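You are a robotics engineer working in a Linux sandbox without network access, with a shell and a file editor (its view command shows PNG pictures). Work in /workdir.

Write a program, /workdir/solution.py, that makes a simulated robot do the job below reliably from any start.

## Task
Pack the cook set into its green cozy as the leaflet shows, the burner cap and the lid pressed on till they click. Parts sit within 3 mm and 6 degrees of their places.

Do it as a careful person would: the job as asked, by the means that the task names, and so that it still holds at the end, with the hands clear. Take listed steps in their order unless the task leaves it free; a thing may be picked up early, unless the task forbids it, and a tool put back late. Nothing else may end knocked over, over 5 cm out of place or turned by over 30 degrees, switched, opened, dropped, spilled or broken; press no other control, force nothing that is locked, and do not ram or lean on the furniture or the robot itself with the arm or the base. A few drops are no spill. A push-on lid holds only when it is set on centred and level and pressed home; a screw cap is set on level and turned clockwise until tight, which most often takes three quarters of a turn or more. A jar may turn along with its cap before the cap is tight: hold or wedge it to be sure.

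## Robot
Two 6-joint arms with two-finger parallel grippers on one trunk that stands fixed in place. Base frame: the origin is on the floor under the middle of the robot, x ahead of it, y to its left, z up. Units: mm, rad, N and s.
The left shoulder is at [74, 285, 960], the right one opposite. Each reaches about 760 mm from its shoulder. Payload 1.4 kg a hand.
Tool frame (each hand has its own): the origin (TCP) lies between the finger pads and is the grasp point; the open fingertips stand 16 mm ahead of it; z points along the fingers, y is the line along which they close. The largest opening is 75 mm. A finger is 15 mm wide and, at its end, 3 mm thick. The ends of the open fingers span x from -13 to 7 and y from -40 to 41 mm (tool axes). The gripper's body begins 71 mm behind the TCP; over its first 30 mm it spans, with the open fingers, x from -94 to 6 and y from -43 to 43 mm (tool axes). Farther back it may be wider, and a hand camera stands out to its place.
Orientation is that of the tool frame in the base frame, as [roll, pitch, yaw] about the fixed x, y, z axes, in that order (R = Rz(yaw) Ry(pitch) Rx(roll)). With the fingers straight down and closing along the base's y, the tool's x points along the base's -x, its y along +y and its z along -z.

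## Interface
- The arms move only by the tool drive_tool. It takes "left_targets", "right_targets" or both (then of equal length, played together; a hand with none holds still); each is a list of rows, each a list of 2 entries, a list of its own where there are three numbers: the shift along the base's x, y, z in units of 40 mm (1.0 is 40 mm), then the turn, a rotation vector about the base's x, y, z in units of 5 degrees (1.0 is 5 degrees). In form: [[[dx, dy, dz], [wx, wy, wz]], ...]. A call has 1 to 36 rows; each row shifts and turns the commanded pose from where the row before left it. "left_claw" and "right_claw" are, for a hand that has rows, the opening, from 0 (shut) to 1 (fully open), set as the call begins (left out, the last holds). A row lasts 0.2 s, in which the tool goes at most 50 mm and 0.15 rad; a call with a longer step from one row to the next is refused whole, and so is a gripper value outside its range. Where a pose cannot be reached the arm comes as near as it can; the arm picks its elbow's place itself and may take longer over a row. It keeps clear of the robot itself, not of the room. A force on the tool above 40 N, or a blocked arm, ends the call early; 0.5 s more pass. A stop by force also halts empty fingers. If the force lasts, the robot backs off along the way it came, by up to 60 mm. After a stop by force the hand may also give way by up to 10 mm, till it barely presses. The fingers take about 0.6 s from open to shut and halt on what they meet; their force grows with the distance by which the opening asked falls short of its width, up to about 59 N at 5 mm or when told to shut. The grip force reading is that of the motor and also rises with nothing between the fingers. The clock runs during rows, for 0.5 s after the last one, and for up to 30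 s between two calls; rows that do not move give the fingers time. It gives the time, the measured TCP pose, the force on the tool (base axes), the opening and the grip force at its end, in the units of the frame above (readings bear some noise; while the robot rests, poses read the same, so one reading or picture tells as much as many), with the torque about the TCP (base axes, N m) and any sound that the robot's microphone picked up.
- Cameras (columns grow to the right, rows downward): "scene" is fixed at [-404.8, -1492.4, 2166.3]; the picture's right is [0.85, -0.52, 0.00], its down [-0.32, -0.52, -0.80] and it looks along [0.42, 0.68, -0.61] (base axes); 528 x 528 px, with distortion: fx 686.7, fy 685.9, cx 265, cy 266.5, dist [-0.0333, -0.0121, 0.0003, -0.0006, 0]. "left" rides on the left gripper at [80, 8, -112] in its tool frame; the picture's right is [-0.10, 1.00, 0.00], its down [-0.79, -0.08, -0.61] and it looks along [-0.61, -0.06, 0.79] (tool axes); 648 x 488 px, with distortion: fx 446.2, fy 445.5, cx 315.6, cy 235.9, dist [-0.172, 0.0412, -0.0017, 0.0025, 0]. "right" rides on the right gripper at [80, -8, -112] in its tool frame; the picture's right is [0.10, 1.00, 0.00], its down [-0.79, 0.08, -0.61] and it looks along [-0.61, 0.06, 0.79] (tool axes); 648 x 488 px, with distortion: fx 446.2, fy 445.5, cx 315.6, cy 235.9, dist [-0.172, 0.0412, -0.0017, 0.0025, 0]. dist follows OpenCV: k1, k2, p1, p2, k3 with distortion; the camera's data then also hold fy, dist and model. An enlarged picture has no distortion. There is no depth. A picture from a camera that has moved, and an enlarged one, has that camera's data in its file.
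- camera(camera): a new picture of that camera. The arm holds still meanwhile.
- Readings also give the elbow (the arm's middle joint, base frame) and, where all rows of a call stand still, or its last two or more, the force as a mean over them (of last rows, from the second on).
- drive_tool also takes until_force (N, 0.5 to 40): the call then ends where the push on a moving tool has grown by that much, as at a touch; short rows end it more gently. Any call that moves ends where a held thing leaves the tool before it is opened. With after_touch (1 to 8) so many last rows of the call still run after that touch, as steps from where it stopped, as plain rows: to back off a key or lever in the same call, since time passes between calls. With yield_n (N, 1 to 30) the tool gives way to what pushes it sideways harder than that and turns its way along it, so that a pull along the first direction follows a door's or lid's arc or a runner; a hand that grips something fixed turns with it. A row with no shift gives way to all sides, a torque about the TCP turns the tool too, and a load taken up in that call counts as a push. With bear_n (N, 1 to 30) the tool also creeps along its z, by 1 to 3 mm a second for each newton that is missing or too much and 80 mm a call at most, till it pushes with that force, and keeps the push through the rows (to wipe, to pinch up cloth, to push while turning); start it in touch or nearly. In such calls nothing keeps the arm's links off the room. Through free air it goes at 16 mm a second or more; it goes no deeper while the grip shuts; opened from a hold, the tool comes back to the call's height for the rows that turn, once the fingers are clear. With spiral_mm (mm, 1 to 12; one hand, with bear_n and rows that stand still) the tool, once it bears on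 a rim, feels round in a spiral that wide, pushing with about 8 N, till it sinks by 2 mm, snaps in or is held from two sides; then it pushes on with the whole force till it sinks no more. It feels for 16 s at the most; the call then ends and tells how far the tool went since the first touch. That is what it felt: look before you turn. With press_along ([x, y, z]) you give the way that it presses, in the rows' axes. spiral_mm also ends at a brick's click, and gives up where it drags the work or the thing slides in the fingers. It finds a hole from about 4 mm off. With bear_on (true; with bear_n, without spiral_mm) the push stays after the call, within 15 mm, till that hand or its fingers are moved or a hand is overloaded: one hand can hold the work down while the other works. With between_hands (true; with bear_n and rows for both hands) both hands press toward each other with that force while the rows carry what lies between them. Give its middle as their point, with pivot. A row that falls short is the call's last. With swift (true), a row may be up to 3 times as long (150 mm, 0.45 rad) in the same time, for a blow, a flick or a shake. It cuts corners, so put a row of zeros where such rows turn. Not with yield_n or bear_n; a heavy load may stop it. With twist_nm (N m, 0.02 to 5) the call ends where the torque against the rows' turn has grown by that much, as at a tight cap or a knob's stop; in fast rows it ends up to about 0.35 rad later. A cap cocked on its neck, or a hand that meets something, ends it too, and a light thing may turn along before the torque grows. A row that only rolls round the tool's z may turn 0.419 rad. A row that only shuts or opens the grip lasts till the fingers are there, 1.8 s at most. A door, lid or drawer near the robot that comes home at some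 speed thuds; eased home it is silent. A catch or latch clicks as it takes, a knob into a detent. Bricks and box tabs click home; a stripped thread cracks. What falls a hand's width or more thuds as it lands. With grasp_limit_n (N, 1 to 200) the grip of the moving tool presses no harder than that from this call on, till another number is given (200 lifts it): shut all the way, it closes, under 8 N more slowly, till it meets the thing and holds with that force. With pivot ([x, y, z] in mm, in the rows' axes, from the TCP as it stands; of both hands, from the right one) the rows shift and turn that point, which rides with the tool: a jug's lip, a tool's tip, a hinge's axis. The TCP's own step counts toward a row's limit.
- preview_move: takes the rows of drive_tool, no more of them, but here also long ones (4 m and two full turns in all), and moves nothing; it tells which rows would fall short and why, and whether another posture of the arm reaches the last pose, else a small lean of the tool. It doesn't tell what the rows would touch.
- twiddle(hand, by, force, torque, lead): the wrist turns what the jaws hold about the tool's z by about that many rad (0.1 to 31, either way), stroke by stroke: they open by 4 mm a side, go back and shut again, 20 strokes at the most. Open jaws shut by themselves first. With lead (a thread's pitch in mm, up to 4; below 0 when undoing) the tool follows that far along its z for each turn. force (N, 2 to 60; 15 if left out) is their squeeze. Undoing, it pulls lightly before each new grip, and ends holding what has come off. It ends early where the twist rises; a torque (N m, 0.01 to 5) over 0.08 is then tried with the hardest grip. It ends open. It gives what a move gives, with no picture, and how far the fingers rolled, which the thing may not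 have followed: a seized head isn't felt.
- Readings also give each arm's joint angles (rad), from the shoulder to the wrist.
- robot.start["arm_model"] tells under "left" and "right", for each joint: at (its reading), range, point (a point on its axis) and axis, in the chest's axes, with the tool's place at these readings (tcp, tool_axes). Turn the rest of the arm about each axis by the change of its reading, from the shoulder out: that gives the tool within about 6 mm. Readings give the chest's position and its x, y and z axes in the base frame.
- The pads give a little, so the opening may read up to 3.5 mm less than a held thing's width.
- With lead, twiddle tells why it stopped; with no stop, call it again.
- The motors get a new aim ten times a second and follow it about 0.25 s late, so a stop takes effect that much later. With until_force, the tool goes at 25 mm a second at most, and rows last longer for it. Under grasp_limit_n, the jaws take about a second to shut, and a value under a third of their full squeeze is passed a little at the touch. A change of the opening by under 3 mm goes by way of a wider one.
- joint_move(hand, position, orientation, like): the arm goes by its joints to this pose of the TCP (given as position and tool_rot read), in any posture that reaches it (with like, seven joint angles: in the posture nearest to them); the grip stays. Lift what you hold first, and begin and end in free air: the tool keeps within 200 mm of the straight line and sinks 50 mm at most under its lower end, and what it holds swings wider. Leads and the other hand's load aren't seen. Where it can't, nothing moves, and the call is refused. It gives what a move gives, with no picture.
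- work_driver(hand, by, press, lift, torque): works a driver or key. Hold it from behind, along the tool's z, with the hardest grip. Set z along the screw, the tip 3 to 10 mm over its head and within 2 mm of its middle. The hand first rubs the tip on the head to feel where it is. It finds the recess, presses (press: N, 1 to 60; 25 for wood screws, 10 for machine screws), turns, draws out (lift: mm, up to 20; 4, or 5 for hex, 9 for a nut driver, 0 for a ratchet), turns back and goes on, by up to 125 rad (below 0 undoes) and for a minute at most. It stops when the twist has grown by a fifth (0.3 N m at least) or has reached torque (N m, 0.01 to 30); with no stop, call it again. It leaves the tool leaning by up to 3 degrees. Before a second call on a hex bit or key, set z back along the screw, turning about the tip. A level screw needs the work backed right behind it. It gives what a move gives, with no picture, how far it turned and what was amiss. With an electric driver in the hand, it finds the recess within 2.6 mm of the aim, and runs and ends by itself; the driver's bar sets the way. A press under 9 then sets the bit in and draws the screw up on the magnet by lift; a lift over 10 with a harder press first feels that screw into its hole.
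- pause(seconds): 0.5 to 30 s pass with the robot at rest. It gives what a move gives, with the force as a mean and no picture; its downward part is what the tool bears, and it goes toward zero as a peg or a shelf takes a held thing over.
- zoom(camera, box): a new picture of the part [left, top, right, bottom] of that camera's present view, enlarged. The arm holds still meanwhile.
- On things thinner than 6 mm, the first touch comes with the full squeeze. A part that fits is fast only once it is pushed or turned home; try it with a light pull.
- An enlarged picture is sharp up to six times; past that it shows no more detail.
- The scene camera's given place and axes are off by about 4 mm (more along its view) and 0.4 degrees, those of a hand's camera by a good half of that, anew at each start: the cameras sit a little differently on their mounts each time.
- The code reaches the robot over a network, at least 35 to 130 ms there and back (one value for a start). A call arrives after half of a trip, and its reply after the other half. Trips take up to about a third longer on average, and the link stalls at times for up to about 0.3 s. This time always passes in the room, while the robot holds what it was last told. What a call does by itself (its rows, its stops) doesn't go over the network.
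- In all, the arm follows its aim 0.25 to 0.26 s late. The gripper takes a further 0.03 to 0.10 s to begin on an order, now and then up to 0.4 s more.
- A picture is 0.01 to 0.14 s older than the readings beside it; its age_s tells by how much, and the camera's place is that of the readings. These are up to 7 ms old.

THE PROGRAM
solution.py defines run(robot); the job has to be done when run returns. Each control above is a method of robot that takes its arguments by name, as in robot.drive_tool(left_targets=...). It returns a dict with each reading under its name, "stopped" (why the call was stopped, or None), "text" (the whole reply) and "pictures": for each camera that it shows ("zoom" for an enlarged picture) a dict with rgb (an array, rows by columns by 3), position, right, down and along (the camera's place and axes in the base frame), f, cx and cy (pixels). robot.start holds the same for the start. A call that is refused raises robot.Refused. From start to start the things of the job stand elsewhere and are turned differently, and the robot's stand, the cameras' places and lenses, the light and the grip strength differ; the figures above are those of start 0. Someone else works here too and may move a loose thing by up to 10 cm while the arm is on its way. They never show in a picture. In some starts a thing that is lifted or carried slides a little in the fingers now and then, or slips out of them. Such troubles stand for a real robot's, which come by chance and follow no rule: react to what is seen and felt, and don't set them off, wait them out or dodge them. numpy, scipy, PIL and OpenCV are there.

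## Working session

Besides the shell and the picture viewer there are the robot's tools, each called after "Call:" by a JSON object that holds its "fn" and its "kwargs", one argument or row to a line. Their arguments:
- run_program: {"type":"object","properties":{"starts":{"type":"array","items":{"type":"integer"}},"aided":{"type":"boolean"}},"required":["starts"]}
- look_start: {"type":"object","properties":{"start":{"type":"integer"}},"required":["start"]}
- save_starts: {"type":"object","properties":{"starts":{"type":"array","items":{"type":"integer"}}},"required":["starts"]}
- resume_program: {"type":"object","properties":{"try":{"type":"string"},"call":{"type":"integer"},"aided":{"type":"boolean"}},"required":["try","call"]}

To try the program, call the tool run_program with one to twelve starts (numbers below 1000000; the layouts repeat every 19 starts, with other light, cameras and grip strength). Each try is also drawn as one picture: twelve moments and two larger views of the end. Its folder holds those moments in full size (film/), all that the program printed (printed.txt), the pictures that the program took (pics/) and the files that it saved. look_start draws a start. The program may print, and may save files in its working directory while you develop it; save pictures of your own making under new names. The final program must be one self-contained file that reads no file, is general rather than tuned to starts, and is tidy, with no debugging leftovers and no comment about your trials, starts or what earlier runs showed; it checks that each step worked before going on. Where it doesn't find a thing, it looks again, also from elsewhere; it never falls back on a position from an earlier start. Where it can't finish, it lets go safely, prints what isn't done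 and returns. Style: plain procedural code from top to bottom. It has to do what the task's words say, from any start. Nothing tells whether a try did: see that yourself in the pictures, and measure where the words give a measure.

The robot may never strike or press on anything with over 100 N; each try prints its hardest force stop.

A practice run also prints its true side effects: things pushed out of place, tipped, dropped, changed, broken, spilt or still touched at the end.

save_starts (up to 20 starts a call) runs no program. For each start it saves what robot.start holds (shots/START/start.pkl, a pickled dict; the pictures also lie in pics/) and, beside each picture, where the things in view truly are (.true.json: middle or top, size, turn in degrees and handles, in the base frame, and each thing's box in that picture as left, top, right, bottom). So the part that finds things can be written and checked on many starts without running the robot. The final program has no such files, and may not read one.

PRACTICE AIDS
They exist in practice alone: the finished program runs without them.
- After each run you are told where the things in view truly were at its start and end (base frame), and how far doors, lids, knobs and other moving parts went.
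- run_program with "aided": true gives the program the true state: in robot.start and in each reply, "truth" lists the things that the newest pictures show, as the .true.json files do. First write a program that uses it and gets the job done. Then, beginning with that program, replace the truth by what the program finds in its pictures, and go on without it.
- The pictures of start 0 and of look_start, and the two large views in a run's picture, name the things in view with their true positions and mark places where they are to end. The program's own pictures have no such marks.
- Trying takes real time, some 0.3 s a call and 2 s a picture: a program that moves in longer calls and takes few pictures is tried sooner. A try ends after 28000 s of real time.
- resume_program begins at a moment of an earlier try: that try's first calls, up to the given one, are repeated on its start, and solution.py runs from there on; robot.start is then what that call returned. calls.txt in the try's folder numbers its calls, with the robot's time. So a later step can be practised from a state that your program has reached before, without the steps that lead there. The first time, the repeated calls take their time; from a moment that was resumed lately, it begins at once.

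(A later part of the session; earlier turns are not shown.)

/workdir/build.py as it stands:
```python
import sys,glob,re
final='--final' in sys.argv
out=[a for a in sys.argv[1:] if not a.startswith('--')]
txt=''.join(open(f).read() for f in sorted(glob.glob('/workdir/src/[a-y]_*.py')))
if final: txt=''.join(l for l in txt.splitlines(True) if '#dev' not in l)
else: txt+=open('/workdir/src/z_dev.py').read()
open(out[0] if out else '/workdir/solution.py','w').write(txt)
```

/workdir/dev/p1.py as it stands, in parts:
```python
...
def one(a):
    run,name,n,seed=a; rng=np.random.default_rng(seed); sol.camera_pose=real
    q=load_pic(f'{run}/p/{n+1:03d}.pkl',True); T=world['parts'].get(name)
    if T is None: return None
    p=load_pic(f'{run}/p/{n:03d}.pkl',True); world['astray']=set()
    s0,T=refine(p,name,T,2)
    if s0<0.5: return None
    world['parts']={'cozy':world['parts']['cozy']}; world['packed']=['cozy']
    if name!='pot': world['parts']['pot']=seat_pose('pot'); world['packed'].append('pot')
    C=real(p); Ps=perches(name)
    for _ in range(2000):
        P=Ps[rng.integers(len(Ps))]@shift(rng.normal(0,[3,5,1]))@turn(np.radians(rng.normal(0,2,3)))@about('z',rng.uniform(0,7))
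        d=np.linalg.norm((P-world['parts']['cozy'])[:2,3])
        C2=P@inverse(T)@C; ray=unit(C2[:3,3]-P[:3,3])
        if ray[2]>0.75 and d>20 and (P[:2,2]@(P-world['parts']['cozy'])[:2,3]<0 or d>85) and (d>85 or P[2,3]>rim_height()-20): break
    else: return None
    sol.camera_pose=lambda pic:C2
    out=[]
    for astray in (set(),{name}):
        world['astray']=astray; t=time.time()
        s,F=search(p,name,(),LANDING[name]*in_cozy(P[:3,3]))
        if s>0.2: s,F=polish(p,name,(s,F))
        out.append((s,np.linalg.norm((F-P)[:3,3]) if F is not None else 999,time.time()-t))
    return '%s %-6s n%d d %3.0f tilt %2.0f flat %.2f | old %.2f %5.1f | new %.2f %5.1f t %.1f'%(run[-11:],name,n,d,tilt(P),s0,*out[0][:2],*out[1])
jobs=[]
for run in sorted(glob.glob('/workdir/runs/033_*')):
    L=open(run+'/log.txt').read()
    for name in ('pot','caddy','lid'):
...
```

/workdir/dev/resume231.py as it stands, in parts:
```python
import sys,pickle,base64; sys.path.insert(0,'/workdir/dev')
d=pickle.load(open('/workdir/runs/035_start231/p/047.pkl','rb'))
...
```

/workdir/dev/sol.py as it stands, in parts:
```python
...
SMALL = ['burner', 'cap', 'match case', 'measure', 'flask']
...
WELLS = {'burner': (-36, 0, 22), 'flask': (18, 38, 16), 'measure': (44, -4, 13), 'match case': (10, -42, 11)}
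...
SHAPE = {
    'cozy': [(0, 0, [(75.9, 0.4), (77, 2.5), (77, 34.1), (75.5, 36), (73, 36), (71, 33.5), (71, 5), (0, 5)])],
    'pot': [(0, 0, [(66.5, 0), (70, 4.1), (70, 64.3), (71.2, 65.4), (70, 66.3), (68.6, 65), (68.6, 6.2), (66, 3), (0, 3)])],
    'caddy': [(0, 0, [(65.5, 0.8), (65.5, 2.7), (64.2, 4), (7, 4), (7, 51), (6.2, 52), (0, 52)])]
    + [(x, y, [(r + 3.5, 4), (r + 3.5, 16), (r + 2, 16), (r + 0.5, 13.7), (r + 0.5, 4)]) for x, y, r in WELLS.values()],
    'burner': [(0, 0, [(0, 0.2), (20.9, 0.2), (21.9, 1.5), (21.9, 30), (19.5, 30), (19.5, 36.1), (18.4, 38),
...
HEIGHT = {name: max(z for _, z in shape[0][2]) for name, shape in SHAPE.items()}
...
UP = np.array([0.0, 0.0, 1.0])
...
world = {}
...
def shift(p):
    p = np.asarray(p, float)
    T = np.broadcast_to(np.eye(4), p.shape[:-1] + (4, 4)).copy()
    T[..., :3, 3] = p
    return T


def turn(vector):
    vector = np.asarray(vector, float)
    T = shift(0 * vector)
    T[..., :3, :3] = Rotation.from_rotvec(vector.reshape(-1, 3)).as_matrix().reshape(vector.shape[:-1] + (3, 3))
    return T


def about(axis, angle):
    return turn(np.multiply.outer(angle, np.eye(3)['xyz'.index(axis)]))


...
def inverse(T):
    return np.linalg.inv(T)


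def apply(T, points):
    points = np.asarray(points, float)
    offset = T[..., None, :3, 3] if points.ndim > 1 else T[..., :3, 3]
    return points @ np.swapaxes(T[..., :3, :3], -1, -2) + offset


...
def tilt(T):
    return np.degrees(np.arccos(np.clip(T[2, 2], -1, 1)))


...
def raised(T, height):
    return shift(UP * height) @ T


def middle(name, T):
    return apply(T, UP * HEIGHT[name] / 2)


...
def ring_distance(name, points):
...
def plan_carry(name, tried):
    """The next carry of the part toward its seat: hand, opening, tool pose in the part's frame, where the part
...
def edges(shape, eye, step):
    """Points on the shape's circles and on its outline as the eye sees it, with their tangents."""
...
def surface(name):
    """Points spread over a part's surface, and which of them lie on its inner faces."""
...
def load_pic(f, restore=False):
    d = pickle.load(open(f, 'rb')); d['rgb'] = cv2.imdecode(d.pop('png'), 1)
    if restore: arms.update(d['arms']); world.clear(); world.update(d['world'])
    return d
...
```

View /workdir/m.png

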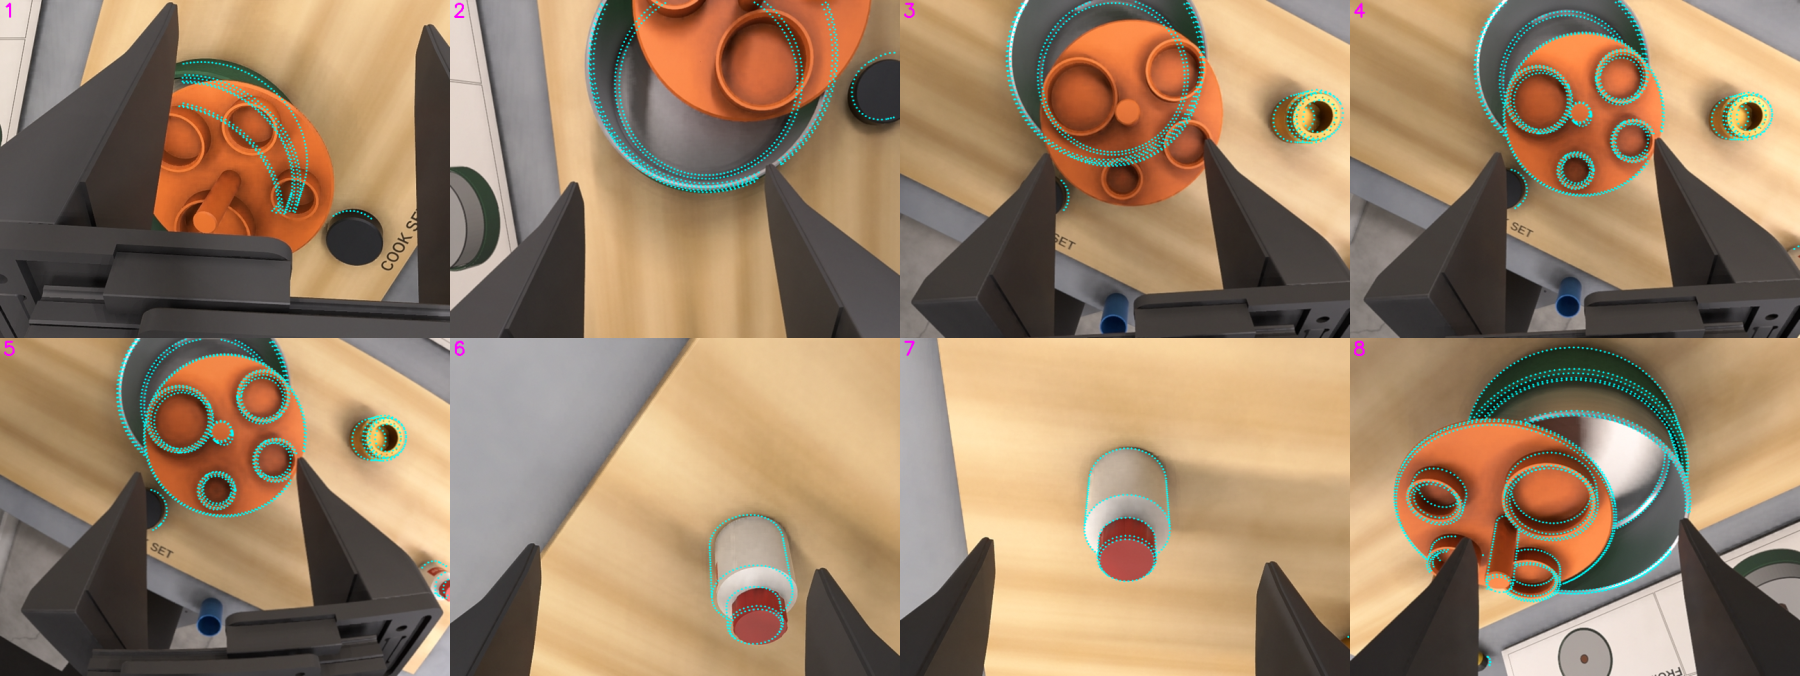

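```bash
cd /workdir && cat > dev/p3.py <<'EOF'
"""can the planner fetch a small part that has fallen into the pot?"""
import sys; sys.path.insert(0,'/workdir/dev')
import sol
from sol import *
import glob,re,time
from multiprocessing import Pool
def solid(name,step=3):
    return np.vstack([surface(name)[0],edges(SHAPE[name],UP*500+1,3)[0]])
def inside(other,pts):
    if other!='caddy': return ring_distance(other,pts)<-0.3
    hit=(pts[:,2]<4)|((np.hypot(pts[:,0],pts[:,1])<7)&(pts[:,2]<52))
    for x,y,r in WELLS.values():
        d=np.hypot(pts[:,0]-x,pts[:,1]-y); hit|=(d>r+.5)&(d<r+3.5)&(pts[:,2]<16)
    return hit
def one(a):
    run,name,seed=a; rng=np.random.default_rng(seed)
    n=int(re.findall(r'confirm %s \w+ (\d+) 0\.[4-9]'%name,open(run+'/log.txt').read())[-1])
    load_pic(f'{run}/p/{n:03d}.pkl',True); world['astray']=set(); world['parts'].pop(name,None)
    pts=solid(name); P=world['parts']; c=P['pot'][:3,3]
    def free(T):
        w=apply(T,pts)
        return np.hypot(*(w-c)[:,:2].T).max()<68.6 and not any(inside(o,apply(inverse(P[o]),w)).any() for o in world['packed'][2:])
    while True:
        lean=rng.choice([0,20,60,80,90]) if name!='cap' else rng.choice([0,15,30,45])
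        T=shift(c+[*rng.uniform(-55,55,2),90])@about('z',rng.uniform(0,7))@about('y',np.radians(lean))@shift(-UP*HEIGHT[name]/2)
        if not free(T): continue
        while free(raised(T,-1)): T=raised(T,-1)
        if middle(name,T)[2]-c[2]<48: break
    for _ in range(600):
        m=middle(name,T); N=shift(m+rng.normal(0,0.5,3)-UP*0.3)@turn(rng.normal(0,0.03,3))@shift(-m)@T
        if middle(name,N)[2]<m[2]+0.02 and free(N): T=N
    P[name]=T; sol.note=lambda *a:None
    t=time.time(); plan=plan_carry(name,[])
    return '%-10s %s r %2.0f z %2.0f tilt %3.0f -> %s'%(name.replace(' ','_'),run[-2:],np.linalg.norm((middle(name,T)-c)[:2]),middle(name,T)[2]-world['top'],tilt(T),plan and (plan['hand'],plan['seat'],plan['opening']))
runs=sorted(glob.glob('/workdir/runs/033_*'))
jobs=[(run,name,7*i+j) for name,j in zip(SMALL,range(5)) for i,run in enumerate(runs)]
with Pool() as P:
    for r in P.map(one,jobs,1): print(r)
EOF
time OMP_NUM_THREADS=1 python3 dev/p3.py
```

```text
burner     51 r 40 z 42 tilt  22 -> ('right', True, 62.0)
burner     52 r 39 z 44 tilt  71 -> None
burner     53 r 34 z 46 tilt  95 -> ('left', False, 62.0)
burner     58 r 37 z 45 tilt  90 -> None
burner     61 r 38 z 44 tilt  13 -> ('left', True, 62.0)
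burner     63 r 44 z 43 tilt   0 -> ('left', True, 62.0)
burner     65 r 41 z 43 tilt   3 -> ('right', True, 62.0)
burner     66 r 42 z 43 tilt   0 -> ('right', True, 62.0)
burner     67 r 28 z 43 tilt   0 -> ('left', True, 62.0)
burner     68 r 32 z 44 tilt   1 -> ('right', True, 62.0)
burner     69 r 39 z 43 tilt   2 -> ('left', True, 62.0)
burner     70 r 35 z 43 tilt   0 -> ('left', True, 62.0)
cap        51 r 41 z 32 tilt   0 -> ('left', True, 63.0)
cap        52 r 44 z 31 tilt   1 -> ('right', True, 63.0)
cap        53 r 40 z 39 tilt  48 -> ('left', False, 75.0)
cap        58 r 34 z 31 tilt   1 -> ('left', True, 63.0)
cap        61 r 32 z 32 tilt   1 -> ('left', True, 63.0)
cap        63 r 43 z 31 tilt   0 -> ('left', True, 63.0)
cap        65 r 36 z 32 tilt   0 -> ('left', True, 63.0)
cap        66 r 43 z 28 tilt  24 -> None
cap        67 r 36 z 32 tilt   2 -> ('left', True, 63.0)
cap        68 r 28 z 31 tilt  14 -> None
cap        69 r 35 z 32 tilt  14 -> None
cap        70 r 43 z 29 tilt  12 -> None
match_case 51 r 38 z 49 tilt   7 -> ('right', True, 40.0)
match_case 52 r 41 z 38 tilt   0 -> ('right', True, 40.0)
match_case 53 r 43 z 34 tilt  96 -> None
match_case 58 r 48 z 41 tilt  50 -> ('left', False, 28.0)
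match_case 61 r 48 z 40 tilt  12 -> ('left', True, 40.0)
match_case 63 r 52 z 49 tilt  13 -> ('left', False, 40.0)
match_case 65 r 53 z 39 tilt   0 -> None
match_case 66 r 37 z 38 tilt  67 -> ('left', False, 40.0)
match_case 67 r 33 z 51 tilt  20 -> ('left', True, 40.0)
match_case 68 r 50 z 39 tilt   0 -> ('left', True, 40.0)
match_case 69 r 34 z 35 tilt  82 -> ('left', False, 28.0)
match_case 70 r 52 z 42 tilt  39 -> None
measure    51 r 50 z 40 tilt  38 -> ('right', True, 44.0)
measure    52 r 42 z 38 tilt  90 -> ('right', False, 32.0)
measure    53 r 45 z 37 tilt  94 -> ('right', False, 32.0)
measure    58 r 36 z 36 tilt  86 -> None
measure    61 r 29 z 37 tilt  89 -> ('left', False, 75.0)
measure    63 r 36 z 44 tilt  21 -> ('left', True, 44.0)
measure    65 r 39 z 38 tilt  90 -> None
measure    66 r 43 z 34 tilt   1 -> ('right', True, 44.0)
measure    67 r 46 z 39 tilt  90 -> ('right', False, 75.0)
measure    68 r 41 z 38 tilt  90 -> ('left', False, 32.0)
measure    69 r 53 z 44 tilt  14 -> ('left', True, 44.0)
measure    70 r 21 z 39 tilt  39 -> None
flask      51 r 49 z 37 tilt  66 -> ('left', False, 75.0)
flask      52 r 46 z 41 tilt  40 -> None
flask      53 r 51 z 42 tilt  27 -> ('left', False, 39.0)
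flask      58 r 47 z 36 tilt  68 -> None
flask      61 r 35 z 40 tilt  75 -> None
flask      63 r 40 z 50 tilt   0 -> ('left', True, 39.0)
flask      65 r 37 z 50 tilt   1 -> ('right', True, 39.0)
flask      66 r 46 z 38 tilt   0 -> ('right', True, 27.0)
flask      67 r 42 z 44 tilt  20 -> ('left', True, 39.0)
flask      68 r 44 z 39 tilt   1 -> ('left', True, 39.0)
flask      69 r 50 z 43 tilt  32 -> ('left', True, 39.0)
flask      70 r 29 z 49 tilt   2 -> ('left', True, 39.0)
real	0m41.845s
user	1m9.295s
sys	0m11.803s
```

```bash
cd /workdir && python3 build.py && grep -c "^def run" solution.py && df -h /workdir | tail -1 && du -sh runs && cat dev/odd.sh
```

```text
1
/dev/vda        252G   12G   70G  15% /
11G	runs
#!/bin/bash
# odd.sh run : events out of the ordinary
for d in /workdir/runs/$1_start*; do echo "== $(basename $d) plans $(grep -c PLAN $d/log.txt)"; awk '/LOST|FETCH|entered False|moved\?/ || (/REPLY/ && !/snap/) || (/seated\?/ && ($0 ~ / 0\.[0-5][0-9] miss/)) || (/confirm/ && $0 ~ / 0\.[0-4][0-9] /)' $d/log.txt | cut -c1-140; grep PLAN $d/log.txt | awk '{k=$3; if (k==p && s=="True") print "   again:", $0; p=k; s=($0 ~ /True/)?"True":"False"}' | cut -c1-110; done
```

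Call:
{"fn": "run_program", "kwargs": {
  "starts": [232,233,234,235,236,237,238,239,240,241,242,243],
  "aided": true
}}

```text
start 232: the program ran to its end; ended at 716 s after 339 calls; force stops 0; side effects: none; picture: runs/037_start232/film.png
truly, at the start (base frame, mm): wide camp pot middle [333.0, 342.0, 782.0], turned -98.0 degrees; orange caddy middle [330.0, -61.0, 775.0], turned 78.0 degrees; brass spirit burner middle [460.0, 14.0, 768.0], turned -177.0 degrees; small fuel flask middle [537.0, -89.0, 774.0], turned 68.0 degrees; blue fuel measure middle [488.0, -217.0, 770.0], turned -147.0 degrees; yellow match case middle [559.0, 90.0, 774.0], turned 101.0 degrees; black burner cap middle [295.0, 80.0, 756.0], turned 134.0 degrees; wide camp pot lid middle [528.0, 448.0, 761.0], turned 74.0 degrees; green pot cozy middle [454.0, 130.0, 767.0], turned -90.0 degrees; cook set board middle [429.0, 130.0, 744.0], turned -90.0 degrees
truly, at the end (base frame, mm): wide camp pot middle [456.0, 129.0, 787.0], turned -70.0 degrees; orange caddy middle [458.0, 129.0, 783.0], turned -88.0 degrees; brass spirit burner middle [457.0, 166.0, 780.0], turned 179.0 degrees; yellow match case middle [416.0, 118.0, 787.0], turned 163.0 degrees; wide camp pot lid middle [456.0, 129.0, 827.0], turned 42.0 degrees; cook set board middle [429.0, 130.0, 744.0], turned -90.0 degrees; green pot cozy middle [456.0, 130.0, 767.0], turned -90.0 degrees; teal pack towel middle [465.0, -612.0, 761.0]
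The cook set is packed.

start 233: the program ran to its end; ended at 861 s after 412 calls; force stops 0; side effects: none; picture: runs/037_start233/film.png
truly, at the start (base frame, mm): wide camp pot middle [368.0, 202.0, 782.0], turned -78.0 degrees; orange caddy middle [354.0, -340.0, 775.0], turned 90.0 degrees; brass spirit burner middle [645.0, -228.0, 764.0], turned 172.0 degrees; small fuel flask middle [588.0, -312.0, 774.0], turned -39.0 degrees; blue fuel measure middle [299.0, -276.0, 753.0], turned -79.0 degrees; yellow match case middle [370.0, -17.0, 774.0], turned 92.0 degrees; black burner cap middle [507.0, -313.0, 756.0], turned -168.0 degrees; wide camp pot lid middle [602.0, 352.0, 761.0], turned -58.0 degrees; cook set board middle [479.0, 30.0, 744.0], turned -90.0 degrees; green pot cozy middle [504.0, 30.0, 767.0], turned -90.0 degrees
truly, at the end (base frame, mm): wide camp pot middle [507.0, 29.0, 787.0], turned -35.0 degrees; orange caddy middle [507.0, 30.0, 783.0], turned -88.0 degrees; brass spirit burner middle [505.0, 66.0, 780.0], turned -132.0 degrees; yellow match case middle [465.0, 19.0, 787.0], turned 163.0 degrees; black burner cap middle [505.0, 66.0, 798.0], turned -55.0 degrees; wide camp pot lid middle [507.0, 29.0, 827.0], turned -96.0 degrees; cook set board middle [479.0, 30.0, 744.0], turned -90.0 degrees; green pot cozy middle [508.0, 29.0, 767.0], turned -90.0 degrees
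The cook set is packed.

start 234: the program ran to its end; ended at 664 s after 323 calls; force stops 0; side effects: none; picture: runs/037_start234/film.png
truly, at the start (base frame, mm): wide camp pot middle [374.0, 205.0, 782.0], turned -90.0 degrees; orange caddy middle [383.0, -173.0, 775.0], turned -26.0 degrees; brass spirit burner middle [551.0, -223.0, 768.0], turned 168.0 degrees; small fuel flask middle [258.0, -171.0, 765.0], turned 44.0 degrees; blue fuel measure middle [363.0, -310.0, 770.0], turned -148.0 degrees; yellow match case middle [465.0, -313.0, 774.0], turned 41.0 degrees; black burner cap middle [569.0, -394.0, 747.0], turned 72.0 degrees; wide camp pot lid middle [494.0, 387.0, 761.0], turned 11.0 degrees; cook set board middle [429.0, 30.0, 744.0], turned -90.0 degrees; green pot cozy middle [454.0, 30.0, 767.0], turned -90.0 degrees
truly, at the end (base frame, mm): wide camp pot middle [456.0, 30.0, 787.0], turned -154.0 degrees; orange caddy middle [458.0, 31.0, 783.0], turned -89.0 degrees; brass spirit burner middle [457.0, 67.0, 780.0], turned -119.0 degrees; wide camp pot lid middle [456.0, 30.0, 827.0], turned -18.0 degrees; cook set board middle [429.0, 30.0, 744.0], turned -90.0 degrees; green pot cozy middle [456.0, 30.0, 767.0], turned -90.0 degrees
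The cook set is packed.

start 235: the program ran to its end; ended at 895 s after 408 calls; force stops 0; side effects: none; picture: runs/037_start235/film.png
truly, at the start (base frame, mm): wide camp pot middle [474.0, 255.0, 782.0], turned -90.0 degrees; orange caddy middle [484.0, -100.0, 775.0], turned -90.0 degrees; brass spirit burner middle [458.0, -287.0, 768.0], turned 135.0 degrees; small fuel flask middle [629.0, -207.0, 774.0], turned -73.0 degrees; blue fuel measure middle [345.0, 29.0, 753.0], turned 88.0 degrees; yellow match case middle [559.0, -203.0, 774.0], turned -13.0 degrees; black burner cap middle [565.0, -303.0, 755.0], turned 96.0 degrees; wide camp pot lid middle [659.0, 430.0, 759.0], turned -120.0 degrees; cook set board middle [529.0, 80.0, 744.0], turned -90.0 degrees; green pot cozy middle [554.0, 80.0, 767.0], turned -90.0 degrees
truly, at the end (base frame, mm): wide camp pot middle [518.0, 70.0, 787.0], turned -139.0 degrees; orange caddy middle [519.0, 70.0, 783.0], turned -87.0 degrees; brass spirit burner middle [518.0, 106.0, 780.0], turned -93.0 degrees; yellow match case middle [478.0, 58.0, 787.0], turned -7.0 degrees; black burner cap middle [518.0, 106.0, 798.0], turned -139.0 degrees; wide camp pot lid middle [518.0, 70.0, 827.0], turned -159.0 degrees; green pot cozy middle [519.0, 70.0, 767.0], turned -91.0 degrees; cook set board middle [529.0, 80.0, 744.0], turned -90.0 degrees
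The cook set is packed.

start 236: the program ran to its end; ended at 730 s after 339 calls; force stops 0; side effects: none; picture: runs/037_start236/film.png
truly, at the start (base frame, mm): wide camp pot middle [357.0, 161.0, 782.0], turned -112.0 degrees; orange caddy middle [492.0, -207.0, 775.0], turned -81.0 degrees; brass spirit burner middle [372.0, -68.0, 768.0], turned -153.0 degrees; small fuel flask middle [370.0, -155.0, 774.0], turned 98.0 degrees; blue fuel measure middle [441.0, -368.0, 770.0], turned -32.0 degrees; yellow match case middle [598.0, -285.0, 774.0], turned -17.0 degrees; black burner cap middle [308.0, -271.0, 751.0], turned 26.0 degrees; wide camp pot lid middle [506.0, 366.0, 761.0], turned -4.0 degrees; cook set board middle [479.0, -20.0, 744.0], turned -90.0 degrees; green pot cozy middle [504.0, -20.0, 767.0], turned -90.0 degrees
truly, at the end (base frame, mm): wide camp pot middle [505.0, -19.0, 787.0], turned -155.0 degrees; orange caddy middle [507.0, -19.0, 783.0], turned -89.0 degrees; brass spirit burner middle [507.0, 17.0, 780.0], turned -64.0 degrees; yellow match case middle [465.0, -29.0, 787.0], turned -7.0 degrees; black burner cap middle [507.0, 17.0, 798.0], turned 140.0 degrees; wide camp pot lid middle [505.0, -19.0, 827.0], turned -70.0 degrees
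The cook set is packed.

start 237: the program ran to its end; ended at 677 s after 312 calls; force stops 0; side effects: none; picture: runs/037_start237/film.png
truly, at the start (base frame, mm): wide camp pot middle [374.0, 105.0, 782.0], turned -90.0 degrees; orange caddy middle [407.0, -251.0, 775.0], turned -19.0 degrees; brass spirit burner middle [516.0, -469.0, 764.0], turned -78.0 degrees; small fuel flask middle [368.0, -373.0, 774.0], turned -90.0 degrees; blue fuel measure middle [324.0, -445.0, 770.0], turned -173.0 degrees; yellow match case middle [548.0, -328.0, 774.0], turned 174.0 degrees; black burner cap middle [262.0, -290.0, 752.0], turned 98.0 degrees; wide camp pot lid middle [473.0, 291.0, 761.0], turned 75.0 degrees; cook set board middle [429.0, -70.0, 744.0], turned -90.0 degrees; green pot cozy middle [454.0, -70.0, 767.0], turned -90.0 degrees
truly, at the end (base frame, mm): wide camp pot middle [454.0, -67.0, 787.0], turned -122.0 degrees; orange caddy middle [455.0, -67.0, 783.0], turned -90.0 degrees; brass spirit burner middle [455.0, -31.0, 780.0], turned 56.0 degrees; yellow match case middle [414.0, -78.0, 787.0], turned -175.0 degrees; black burner cap middle [455.0, -31.0, 798.0], turned -21.0 degrees; wide camp pot lid middle [454.0, -67.0, 827.0], turned -4.0 degrees; cook set board middle [429.0, -70.0, 744.0], turned -90.0 degrees; green pot cozy middle [455.0, -68.0, 767.0], turned -90.0 degrees
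The cook set is packed.

start 238: the program ran to its end; ended at 806 s after 382 calls; force stops 0; side effects: none; picture: runs/037_start238/film.png
truly, at the start (base frame, mm): wide camp pot middle [431.0, 398.0, 782.0], turned -105.0 degrees; orange caddy middle [369.0, -104.0, 775.0], turned 104.0 degrees; brass spirit burner middle [599.0, -153.0, 768.0], turned 138.0 degrees; small fuel flask middle [581.0, -266.0, 774.0], turned 59.0 degrees; blue fuel measure middle [377.0, 92.0, 770.0], turned 175.0 degrees; yellow match case middle [494.0, -275.0, 774.0], turned 134.0 degrees; black burner cap middle [366.0, -257.0, 756.0], turned -177.0 degrees; wide camp pot lid middle [645.0, 409.0, 759.0], turned 130.0 degrees; cook set board middle [479.0, 80.0, 744.0], turned -90.0 degrees; green pot cozy middle [504.0, 80.0, 767.0], turned -90.0 degrees; teal pack towel middle [515.0, -662.0, 761.0]
truly, at the end (base frame, mm): wide camp pot middle [505.0, 82.0, 787.0], turned -126.0 degrees; orange caddy middle [507.0, 83.0, 783.0], turned -92.0 degrees; brass spirit burner middle [508.0, 119.0, 780.0], turned -148.0 degrees; blue fuel measure middle [502.0, 39.0, 782.0], turned 71.0 degrees; yellow match case middle [465.0, 74.0, 787.0], turned 146.0 degrees; black burner cap middle [508.0, 119.0, 798.0], turned -58.0 degrees; wide camp pot lid middle [505.0, 82.0, 827.0], turned 80.0 degrees; cook set board middle [479.0, 80.0, 744.0], turned -90.0 degrees; green pot cozy middle [506.0, 82.0, 767.0], turned -90.0 degrees; teal pack towel middle [515.0, -662.0, 761.0]
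The lid is no longer in the fingers.
The cook set is packed.

start 239: the program ran to its end; ended at 964 s after 439 calls; force stops 0; side effects: none; picture: runs/037_start239/film.png
truly, at the start (base frame, mm): wide camp pot middle [331.0, 192.0, 782.0], turned 176.0 degrees; orange caddy middle [384.0, -200.0, 775.0], turned -90.0 degrees; brass spirit burner middle [522.0, 121.0, 768.0], turned -179.0 degrees; small fuel flask middle [485.0, -457.0, 756.0], turned 175.0 degrees; blue fuel measure middle [536.0, -207.0, 770.0], turned 103.0 degrees; yellow match case middle [435.0, -428.0, 751.0], turned -170.0 degrees; black burner cap middle [569.0, -346.0, 756.0], turned -115.0 degrees; wide camp pot lid middle [577.0, 294.0, 761.0], turned -10.0 degrees; cook set board middle [429.0, -20.0, 744.0], turned -90.0 degrees; green pot cozy middle [454.0, -20.0, 767.0], turned -90.0 degrees; cook set leaflet middle [699.0, -59.0, 873.0], turned -88.0 degrees
truly, at the end (base frame, mm): wide camp pot middle [459.0, -20.0, 787.0], turned 157.0 degrees; orange caddy middle [460.0, -21.0, 783.0], turned -88.0 degrees; brass spirit burner middle [459.0, 14.0, 780.0], turned -123.0 degrees; yellow match case middle [419.0, -32.0, 787.0], turned 167.0 degrees; black burner cap middle [459.0, 14.0, 798.0], turned -32.0 degrees; wide camp pot lid middle [459.0, -20.0, 827.0], turned -29.0 degrees; cook set board middle [429.0, -20.0, 744.0], turned -90.0 degrees; green pot cozy middle [460.0, -21.0, 767.0], turned -89.0 degrees
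The cook set is packed.

start 240: the program ran to its end; ended at 747 s after 345 calls; force stops 0; side effects: none; picture: runs/037_start240/film.png
truly, at the start (base frame, mm): wide camp pot middle [330.0, 255.0, 782.0], turned 84.0 degrees; orange caddy middle [380.0, -136.0, 775.0], turned 97.0 degrees; brass spirit burner middle [519.0, -50.0, 768.0], turned -90.0 degrees; small fuel flask middle [415.0, -276.0, 774.0], turned 107.0 degrees; blue fuel measure middle [330.0, -279.0, 770.0], turned 102.0 degrees; yellow match case middle [534.0, -111.0, 774.0], turned 125.0 degrees; black burner cap middle [520.0, -279.0, 756.0], turned 35.0 degrees; wide camp pot lid middle [535.0, 423.0, 761.0], turned 79.0 degrees; cook set board middle [429.0, 80.0, 744.0], turned -90.0 degrees; green pot cozy middle [454.0, 80.0, 767.0], turned -90.0 degrees
truly, at the end (base frame, mm): wide camp pot middle [455.0, 79.0, 787.0], turned -9.0 degrees; orange caddy middle [457.0, 80.0, 783.0], turned -89.0 degrees; brass spirit burner middle [456.0, 115.0, 780.0], turned -25.0 degrees; yellow match case middle [415.0, 69.0, 787.0], turned 116.0 degrees; black burner cap middle [456.0, 115.0, 798.0], turned 86.0 degrees; wide camp pot lid middle [455.0, 79.0, 827.0], turned 9.0 degrees; cook set board middle [429.0, 80.0, 744.0], turned -90.0 degrees; green pot cozy middle [456.0, 80.0, 767.0], turned -90.0 degrees; teal pack towel middle [465.0, -662.0, 761.0]
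The cook set is packed.

start 241: the program ran to its end; ended at 739 s after 343 calls; force stops 0; side effects: none; picture: runs/037_start241/film.png
truly, at the start (base frame, mm): wide camp pot middle [374.0, 205.0, 782.0], turned -90.0 degrees; orange caddy middle [384.0, -150.0, 775.0], turned -90.0 degrees; brass spirit burner middle [441.0, -365.0, 764.0], turned -163.0 degrees; small fuel flask middle [509.0, -279.0, 774.0], turned -147.0 degrees; blue fuel measure middle [308.0, -26.0, 770.0], turned -13.0 degrees; yellow match case middle [266.0, -83.0, 765.0], turned -178.0 degrees; black burner cap middle [494.0, -148.0, 756.0], turned 47.0 degrees; wide camp pot lid middle [493.0, 401.0, 761.0], turned 135.0 degrees; green pot cozy middle [454.0, 30.0, 767.0], turned -90.0 degrees; cook set board middle [429.0, 30.0, 744.0], turned -90.0 degrees
truly, at the end (base frame, mm): wide camp pot middle [455.0, 31.0, 787.0], turned -161.0 degrees; orange caddy middle [456.0, 32.0, 783.0], turned -88.0 degrees; brass spirit burner middle [455.0, 67.0, 780.0], turned -9.0 degrees; wide camp pot lid middle [455.0, 31.0, 827.0], turned 91.0 degrees; green pot cozy middle [456.0, 31.0, 767.0], turned -90.0 degrees; cook set board middle [429.0, 30.0, 744.0], turned -90.0 degrees
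The cook set is packed.

start 242: the program ran to its end; ended at 830 s after 382 calls; force stops 0; side effects: none; picture: runs/037_start242/film.png
truly, at the start (base frame, mm): wide camp pot middle [374.0, 155.0, 782.0], turned -90.0 degrees; orange caddy middle [384.0, -200.0, 775.0], turned -90.0 degrees; brass spirit burner middle [505.0, 134.0, 768.0], turned -155.0 degrees; small fuel flask middle [354.0, -454.0, 756.0], turned -1.0 degrees; blue fuel measure middle [359.0, -347.0, 770.0], turned -82.0 degrees; yellow match case middle [516.0, -367.0, 774.0], turned -128.0 degrees; black burner cap middle [288.0, -326.0, 756.0], turned 47.0 degrees; wide camp pot lid middle [550.0, 335.0, 759.0], turned -101.0 degrees; cook set board middle [429.0, -20.0, 744.0], turned -90.0 degrees; green pot cozy middle [454.0, -20.0, 767.0], turned -90.0 degrees
truly, at the end (base frame, mm): wide camp pot middle [458.0, -21.0, 787.0], turned -134.0 degrees; orange caddy middle [459.0, -20.0, 783.0], turned -90.0 degrees; brass spirit burner middle [459.0, 15.0, 780.0], turned -106.0 degrees; yellow match case middle [417.0, -31.0, 787.0], turned -101.0 degrees; black burner cap middle [459.0, 15.0, 798.0], turned -145.0 degrees; wide camp pot lid middle [458.0, -21.0, 827.0], turned -147.0 degrees; cook set board middle [429.0, -20.0, 744.0], turned -90.0 degrees; green pot cozy middle [457.0, -21.0, 767.0], turned -90.0 degrees
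The cook set is packed.

start 243: the program ran to its end; ended at 709 s after 342 calls; force stops 0; side effects: none; picture: runs/037_start243/film.png
truly, at the start (base frame, mm): wide camp pot middle [374.0, 228.0, 782.0], turned -159.0 degrees; orange caddy middle [370.0, -188.0, 775.0], turned -98.0 degrees; brass spirit burner middle [593.0, -347.0, 768.0], turned -6.0 degrees; small fuel flask middle [612.0, -176.0, 774.0], turned 4.0 degrees; blue fuel measure middle [425.0, -337.0, 770.0], turned -149.0 degrees; yellow match case middle [444.0, -383.0, 774.0], turned -173.0 degrees; black burner cap middle [514.0, -242.0, 756.0], turned 180.0 degrees; wide camp pot lid middle [574.0, 300.0, 761.0], turned -73.0 degrees; cook set board middle [479.0, -20.0, 744.0], turned -90.0 degrees; green pot cozy middle [504.0, -20.0, 767.0], turned -90.0 degrees
truly, at the end (base frame, mm): wide camp pot middle [506.0, -20.0, 787.0], turned -120.0 degrees; orange caddy middle [507.0, -19.0, 783.0], turned -88.0 degrees; brass spirit burner middle [507.0, 16.0, 780.0], turned 106.0 degrees; yellow match case middle [466.0, -31.0, 787.0], turned -87.0 degrees; black burner cap middle [507.0, 16.0, 798.0], turned -74.0 degrees; wide camp pot lid middle [506.0, -20.0, 827.0], turned -112.0 degrees
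The cook set is packed.
```

```bash
cd /workdir && bash dev/odd.sh 037; cat dev/s13.py; OMP_NUM_THREADS=1 python3 dev/s13.py 037; OMP_NUM_THREADS=1 python3 dev/s16.py 037
```

```text
== 037_start232 plans 8
== 037_start233 plans 11
  168 moved? flask 0.88 [42.0 -97.4 -18.5] tilt 90.0/0
  179 confirm flask right 25 0.00 no truth 
   again:   361 PLAN burner right True g1 lean 45 cost 6.5 (pick 5.2 put 1.2)
== 037_start234 plans 8
== 037_start235 plans 10
  347 moved? flask 0.60 [59.0 12.0 -1.4] tilt 117.5/0
  541 moved? flask 0.52 [61.0 -55.4 -18.7] tilt 89.9/0
== 037_start236 plans 9
   again:   648 PLAN lid left True g0 lean 30 cost 0.7 (pick 0.4 put 0.3)
== 037_start237 plans 8
  231 moved? match case 0.54 [-47.3 -123.8 -15.0] tilt 79.1/0
== 037_start238 plans 9
  241 moved? flask 0.71 [47.9 -63.6 -15.7] tilt 90.0/0
  410 moved? flask 0.56 [35.9 -8.1 -1.5] tilt 94.1/0
  711 REPLY left stopped in row 9 (left hand): the held thing left the tool; the commanded pose is now the measured one {'stopped in row 9 (
  714 LOST lid 0.00
   again:   724 PLAN lid left True g0 lean 45 cost 1.2 (pick 1.1 put 0.1)
== 037_start239 plans 12
  142 confirm match case right 19 0.46 [-21.1 -20.7 2.3] tilt 90.3/90 
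  326 moved? measure 0.68 [-16.4 -38.4 -4.7] tilt 91.7/0
  463 confirm match case right 72 0.46 [-21.7 -20.0 3.4] tilt 90.8/90 
== 037_start240 plans 8
== 037_start241 plans 8
  320 moved? flask 0.51 [48.3 15.7 -8.6] tilt 103.0/0
== 037_start242 plans 10
== 037_start243 plans 8
  443 moved? flask 0.59 [29.4 42.0 -15.7] tilt 108.2/0
import sys,glob; sys.path.insert(0,'/workdir/dev')
from sol import *
for run in sorted(glob.glob('/workdir/runs/%s_start*'%sys.argv[1])):
    tr={}
    for f in sorted(glob.glob(run+'/p/*.pkl'))[-25:]: tr.update(pickle.load(open(f,'rb'))['truth'])
    DEV['truth']=tr; print(run[-8:],' '.join(n[:4]+relative(n).replace('TRUE','').split('est')[0].replace('.0','').replace('pot-cozy','') for n in ORDER), 'snaps',open(run+'/log.txt').read().count('snap'))
start232 pot cadd [2 0 0.1] t0 burn [0.3 1 0] t0 cap [0 1 0.2] t0 matc [-0.4 0.5 0.5] t0 meas [0.5 0.1 0] t0 flas [0.4 0.7 0.5] t0 lid [0 0 1.4] t0 snaps 2
start233 pot cadd [0 1 0.1] t0 burn [-0.7 0 0] t0 cap [0 0 0.2] t0 matc [-0.4 0.5 0.5] t0 meas [-0.5 0.1 0] t0 flas [0.4 0.7 0.5] t0 lid [0 0 1.4] t0 snaps 2
start234 pot cadd [2 1 0.1] t0 burn [-0.4 0 0] t0 cap [0 0 0.2] t0 matc [-0.2 1.7 0.5] t0 meas [-0.8 1.1 0] t0 flas [-0.3 -0.7 0.5] t0 lid [0 0 1.4] t0 snaps 2
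start235 pot cadd [1 0 0.1] t0 burn [0.9 0 0] t0 cap [0 0 0.2] t0 matc [0.4 0.2 0.5] t0 meas [0.7 0.1 0] t0 flas [1.1 -0 0.5] t0 lid [0 0 1.5] t0 snaps 2
start236 pot cadd [2 0 0.1] t0 burn [0.6 0 0] t0 cap [0 0 0.2] t0 matc [-0.2 0.7 0.5] t0 meas [0.2 1.1 0] t0 flas [-0.3 0.3 0.5] t0 lid [0 0 1.5] t0 snaps 2
start237 pot cadd [1 0 0.1] t0 burn [0 0 0] t0 cap [0 0 0.2] t0 matc [1 -1 0.5] t0 meas [1 0 0] t0 flas [1 -1 0.5] t0 lid [0 0 1.4] t0 snaps 2
start238 pot cadd [2 1 0.1] t0 burn [-0.3 0 0] t0 cap [0 0 0.2] t0 matc [0.3 -0.5 0.5] t0 meas [0.5 -0.2 0] t0 flas [0.7 0.3 0.5] t0 lid [0 0 1.4] t0 snaps 2
start239 pot cadd [1 -1 0.1] t0 burn [0.3 -1 0] t0 cap [0 0 0.2] t0 matc [0.6 0.5 0.5] t0 meas [0.5 0.1 0] t0 flas [0.4 -0.3 0.5] t0 lid [0 0 1.4] t0 snaps 2
start240 pot cadd [2 1 0.1] t0 burn [-0.4 -1 0] t0 cap [0 0 0.2] t0 matc [-0.2 -0.3 0.5] t0 meas [-0.8 0.1 0] t0 flas [-0.3 -0.7 0.5] t0 lid [0 0 1.4] t0 snaps 2
start241 pot cadd [1 1 0.1] t0 burn [0.3 -1 0] t0 cap [0 0 0.2] t0 matc [-0.4 0.5 0.5] t0 meas [0.5 -0.9 0] t0 flas [0.4 -0.3 0.5] t0 lid [0 0 1.4] t0 snaps 2
start242 pot cadd [1 1 0.1] t0 burn [0 -1 0] t0 cap [0 0 0.2] t0 matc [0 -1 0.5] t0 meas [1 -1 0] t0 flas [1 1 0.5] t0 lid [0 0 1.4] t0 snaps 2
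start243 pot cadd [1 1 0.1] t0 burn [1.3 -1 0] t0 cap [0 0 0.2] t0 matc [0.6 -0.5 0.5] t0 meas [0.5 0.1 0] t0 flas [0.4 -0.3 0.5] t0 lid [0 0 1.4] t0 snaps 2
after      cozy moved | pot-cozy | caddy-pot | caddy-cozy | caddy yaw, cozy yaw
pot        12 mean [0.0 0.0 0.4 0.0 0.0 0.0 0.0 0.0 0.0 -0.2] sd [0.0 0.0 1.0 0.6 0.0 0.0 0.0 0.0 0.0 0.4] rms caddy-cozy 0.00
caddy      12 mean [0.2 0.1 0.8 0.3 0.8 -0.2 1.6 0.2 0.2 -0.2] sd [0.4 0.3 0.6 0.5 0.6 0.6 0.8 0.9 0.6 0.4] rms caddy-cozy 1.98
burner     12 mean [0.0 0.0 0.9 0.2 1.1 0.2 2.0 0.4 -0.2 -0.2] sd [0.0 0.0 0.5 0.6 0.6 0.7 0.6 0.9 0.8 0.4] rms caddy-cozy 2.29
cap        12 mean [-0.1 0.0 0.9 0.1 0.8 0.0 1.7 0.1 -0.1 -0.2] sd [0.3 0.0 0.6 0.6 0.7 0.7 0.7 0.9 0.8 0.4] rms caddy-cozy 2.02
match case 12 mean [0.0 0.0 0.9 0.1 1.1 0.2 2.0 0.3 0.0 -0.2] sd [0.0 0.0 0.6 0.6 0.6 0.8 0.7 1.1 1.0 0.4] rms caddy-cozy 2.42
measure    12 mean [0.0 0.0 1.0 0.2 1.0 -0.1 2.0 0.1 0.2 -0.2] sd [0.0 0.0 0.6 0.7 0.6 1.0 0.7 1.1 1.1 0.4] rms caddy-cozy 2.40
flask      12 mean [0.1 0.0 1.0 0.2 1.6 0.4 2.6 0.6 0.8 -0.2] sd [0.3 0.0 0.4 0.7 0.5 0.9 0.5 1.0 1.3 0.4] rms caddy-cozy 2.86
lid        12 mean [0.3 0.1 -0.7 0.0 1.3 0.5 0.7 0.5 1.2 -0.1] sd [0.9 0.8 0.6 0.6 0.6 0.6 0.9 0.6 1.3 0.5] rms caddy-cozy 1.41
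```

```bash
cd /workdir && awk '$1>=285 && $1<=375' runs/037_start233/log.txt | cut -c1-140; echo; awk '$1>=615 && $1<=665' runs/037_start236/log.txt | cut -c1-140
```

```text
  286   settle [0.1 2.3 2.1] droop [1.4 -4.1 4.2 -6.5 -3.5 -1.7]
  286   held 43 0.80 0.80 moved [0.1 -0.1 -0.1] [0.1 0.1 -0.0]
  286    packed 43 0.86 189.06 [1.1 -0.6 -0.0]
  286   steer 43 0.00 h 77.30 miss [-1.3 -2.3 -2.1] 0.67 TRUE [-2.0 -2.0 75.1] t1
  289   settle [1.2 0.0 1.7] droop [0.9 -5.9 5.6 -9.1 -3.5 -0.2]
  289    packed 44 0.85 316.36 [0.0 -0.1 -0.1]
  289   steer 44 0.00 h 69 miss [-1.5 -0.1 -1.5] 0.34 TRUE [-2.0 0.0 68.1] t0
  292   settle [0.5 -0.3 0.5] droop [0.4 -5.9 5.2 -9.1 -4.3 0.0]
  292    packed 45 0.84 293.45 [-0.5 0.5 -0.1]
  292   steer 45 0.00 h 69 miss [0.1 -0.3 -0.4] 0.17 TRUE [0.0 0.0 68.1] t0
  297     lag [-1.9 1.3 -3.1]
  297   entered True TRUE [-1.0 0.0 52.1] t0
  304     lag [-0.7 2.2 1.7]
  315    packed 46 0.81 3663.26 [-0.5 0.3 1.2]
  315 inspect right 46 TRUE pot-cozy [1.0 0.0] est [0.0 0.0]
  315 seated? caddy 47 0.78 miss [-0.4 0.6 0.9] 0.18 yaw -0.0 TRUE [0.0 0.0 0.1] t0
  320 confirm burner right 48 0.64 [-1.1 3.0 -3.5] tilt 16.8/17 
  320 PLAN burner right True g1 lean 45 cost 4.6 (pick 3.4 put 1.2)
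  327   approach 50 0.83 25.89 0.69 moved [-1.0 0.8 0.2] [0.3 0.3 -0.1]
  331   settle [-1.0 -1.9 -0.5] droop [-2.3 -3.3 7.5 -3.0 -1.1 -1.0]
  331   approach 51 0.84 26.15 0.58 moved [0.1 1.9 0.2] [-0.1 -0.0 0.0]
  334     lag [-1.5 0.1 -3.9]
  336   grip width 42.50 off [-3.8 -0.1 -1.1]
  337   held 52 0.68 0.68 moved [-0.2 0.1 -2.9] [0.0 0.4 -0.0]
  337   heading 0.00 inf
  340   held 53 0.67 0.67 moved [-0.0 -0.0 0.0] [-0.0 0.0 0.0]
  344   settle [4.8 -2.0 7.6] droop [-3.0 -4.4 -8.2 0.2 -1.5 -3.1]
  347   settle [0.6 -0.1 -0.1] droop [-2.9 -5.1 -6.6 -2.2 -0.5 -2.6]
  361 confirm burner right 54 0.63 [-1.2 5.1 -3.5] tilt 16.0/16 
  361 PLAN burner right True g1 lean 45 cost 6.5 (pick 5.2 put 1.2)
  370   approach 56 0.84 25.42 0.72 moved [-1.1 -1.0 0.0] [0.4 0.4 -0.1]
  373   settle [2.2 -2.3 2.7] droop [-2.6 0.6 -7.1 2.5 -0.1 -2.8]

  618    packed 96 0.80 4545.31 [0.3 0.3 -0.2]
  618 inspect right 96 TRUE pot-cozy [1.0 -1.0] est [0.0 0.0]
  618 seated? flask 97 0.78 miss [-0.1 -0.9 1.1] 0.12 yaw 90.1 TRUE [0.0 1.0 0.5] t0
  626 confirm lid left 98 0.65 [3.2 -7.2 -5.1] tilt 7.1/7 
  626 PLAN lid left True g0 lean 30 cost 0.7 (pick 0.4 put 0.3)
  632    packed 100 0.80 3985.91 [-0.2 -2.1 0.7]
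  632 inspect left 100 TRUE pot-cozy [1.0 -1.0] est [0.0 0.0]
  636   approach 101 0.22 7.24 0.00 moved [-0.0 -4.2 9.0] [3.2 -2.2 0.2]
  642 confirm lid left 102 0.68 [-1.9 -9.4 2.9] tilt 2.0/0 
  648 confirm lid left 103 0.78 [4.0 -6.6 -4.6] tilt 0.7/0 
  648 PLAN lid left True g0 lean 30 cost 0.7 (pick 0.4 put 0.3)
  652   approach 105 0.83 7.06 0.74 moved [-0.1 0.5 -0.2] [0.2 -0.1 -0.0]
  656   settle [0.9 0.4 1.8] droop [-0.1 -1.3 -2.4 2.1 1.1 2.3]
  656   approach 106 0.76 8.78 0.68 moved [0.2 -0.5 0.3] [0.0 -0.3 -0.0]
  660     lag [1.0 -1.7 1.1]
  661   grip width 20.60 off [1.0 0.7 1.0]
  663   held 107 0.63 0.63 moved [-0.6 0.0 0.1] [-0.0 0.1 0.0]
  663   heading 0.00 0.32
```

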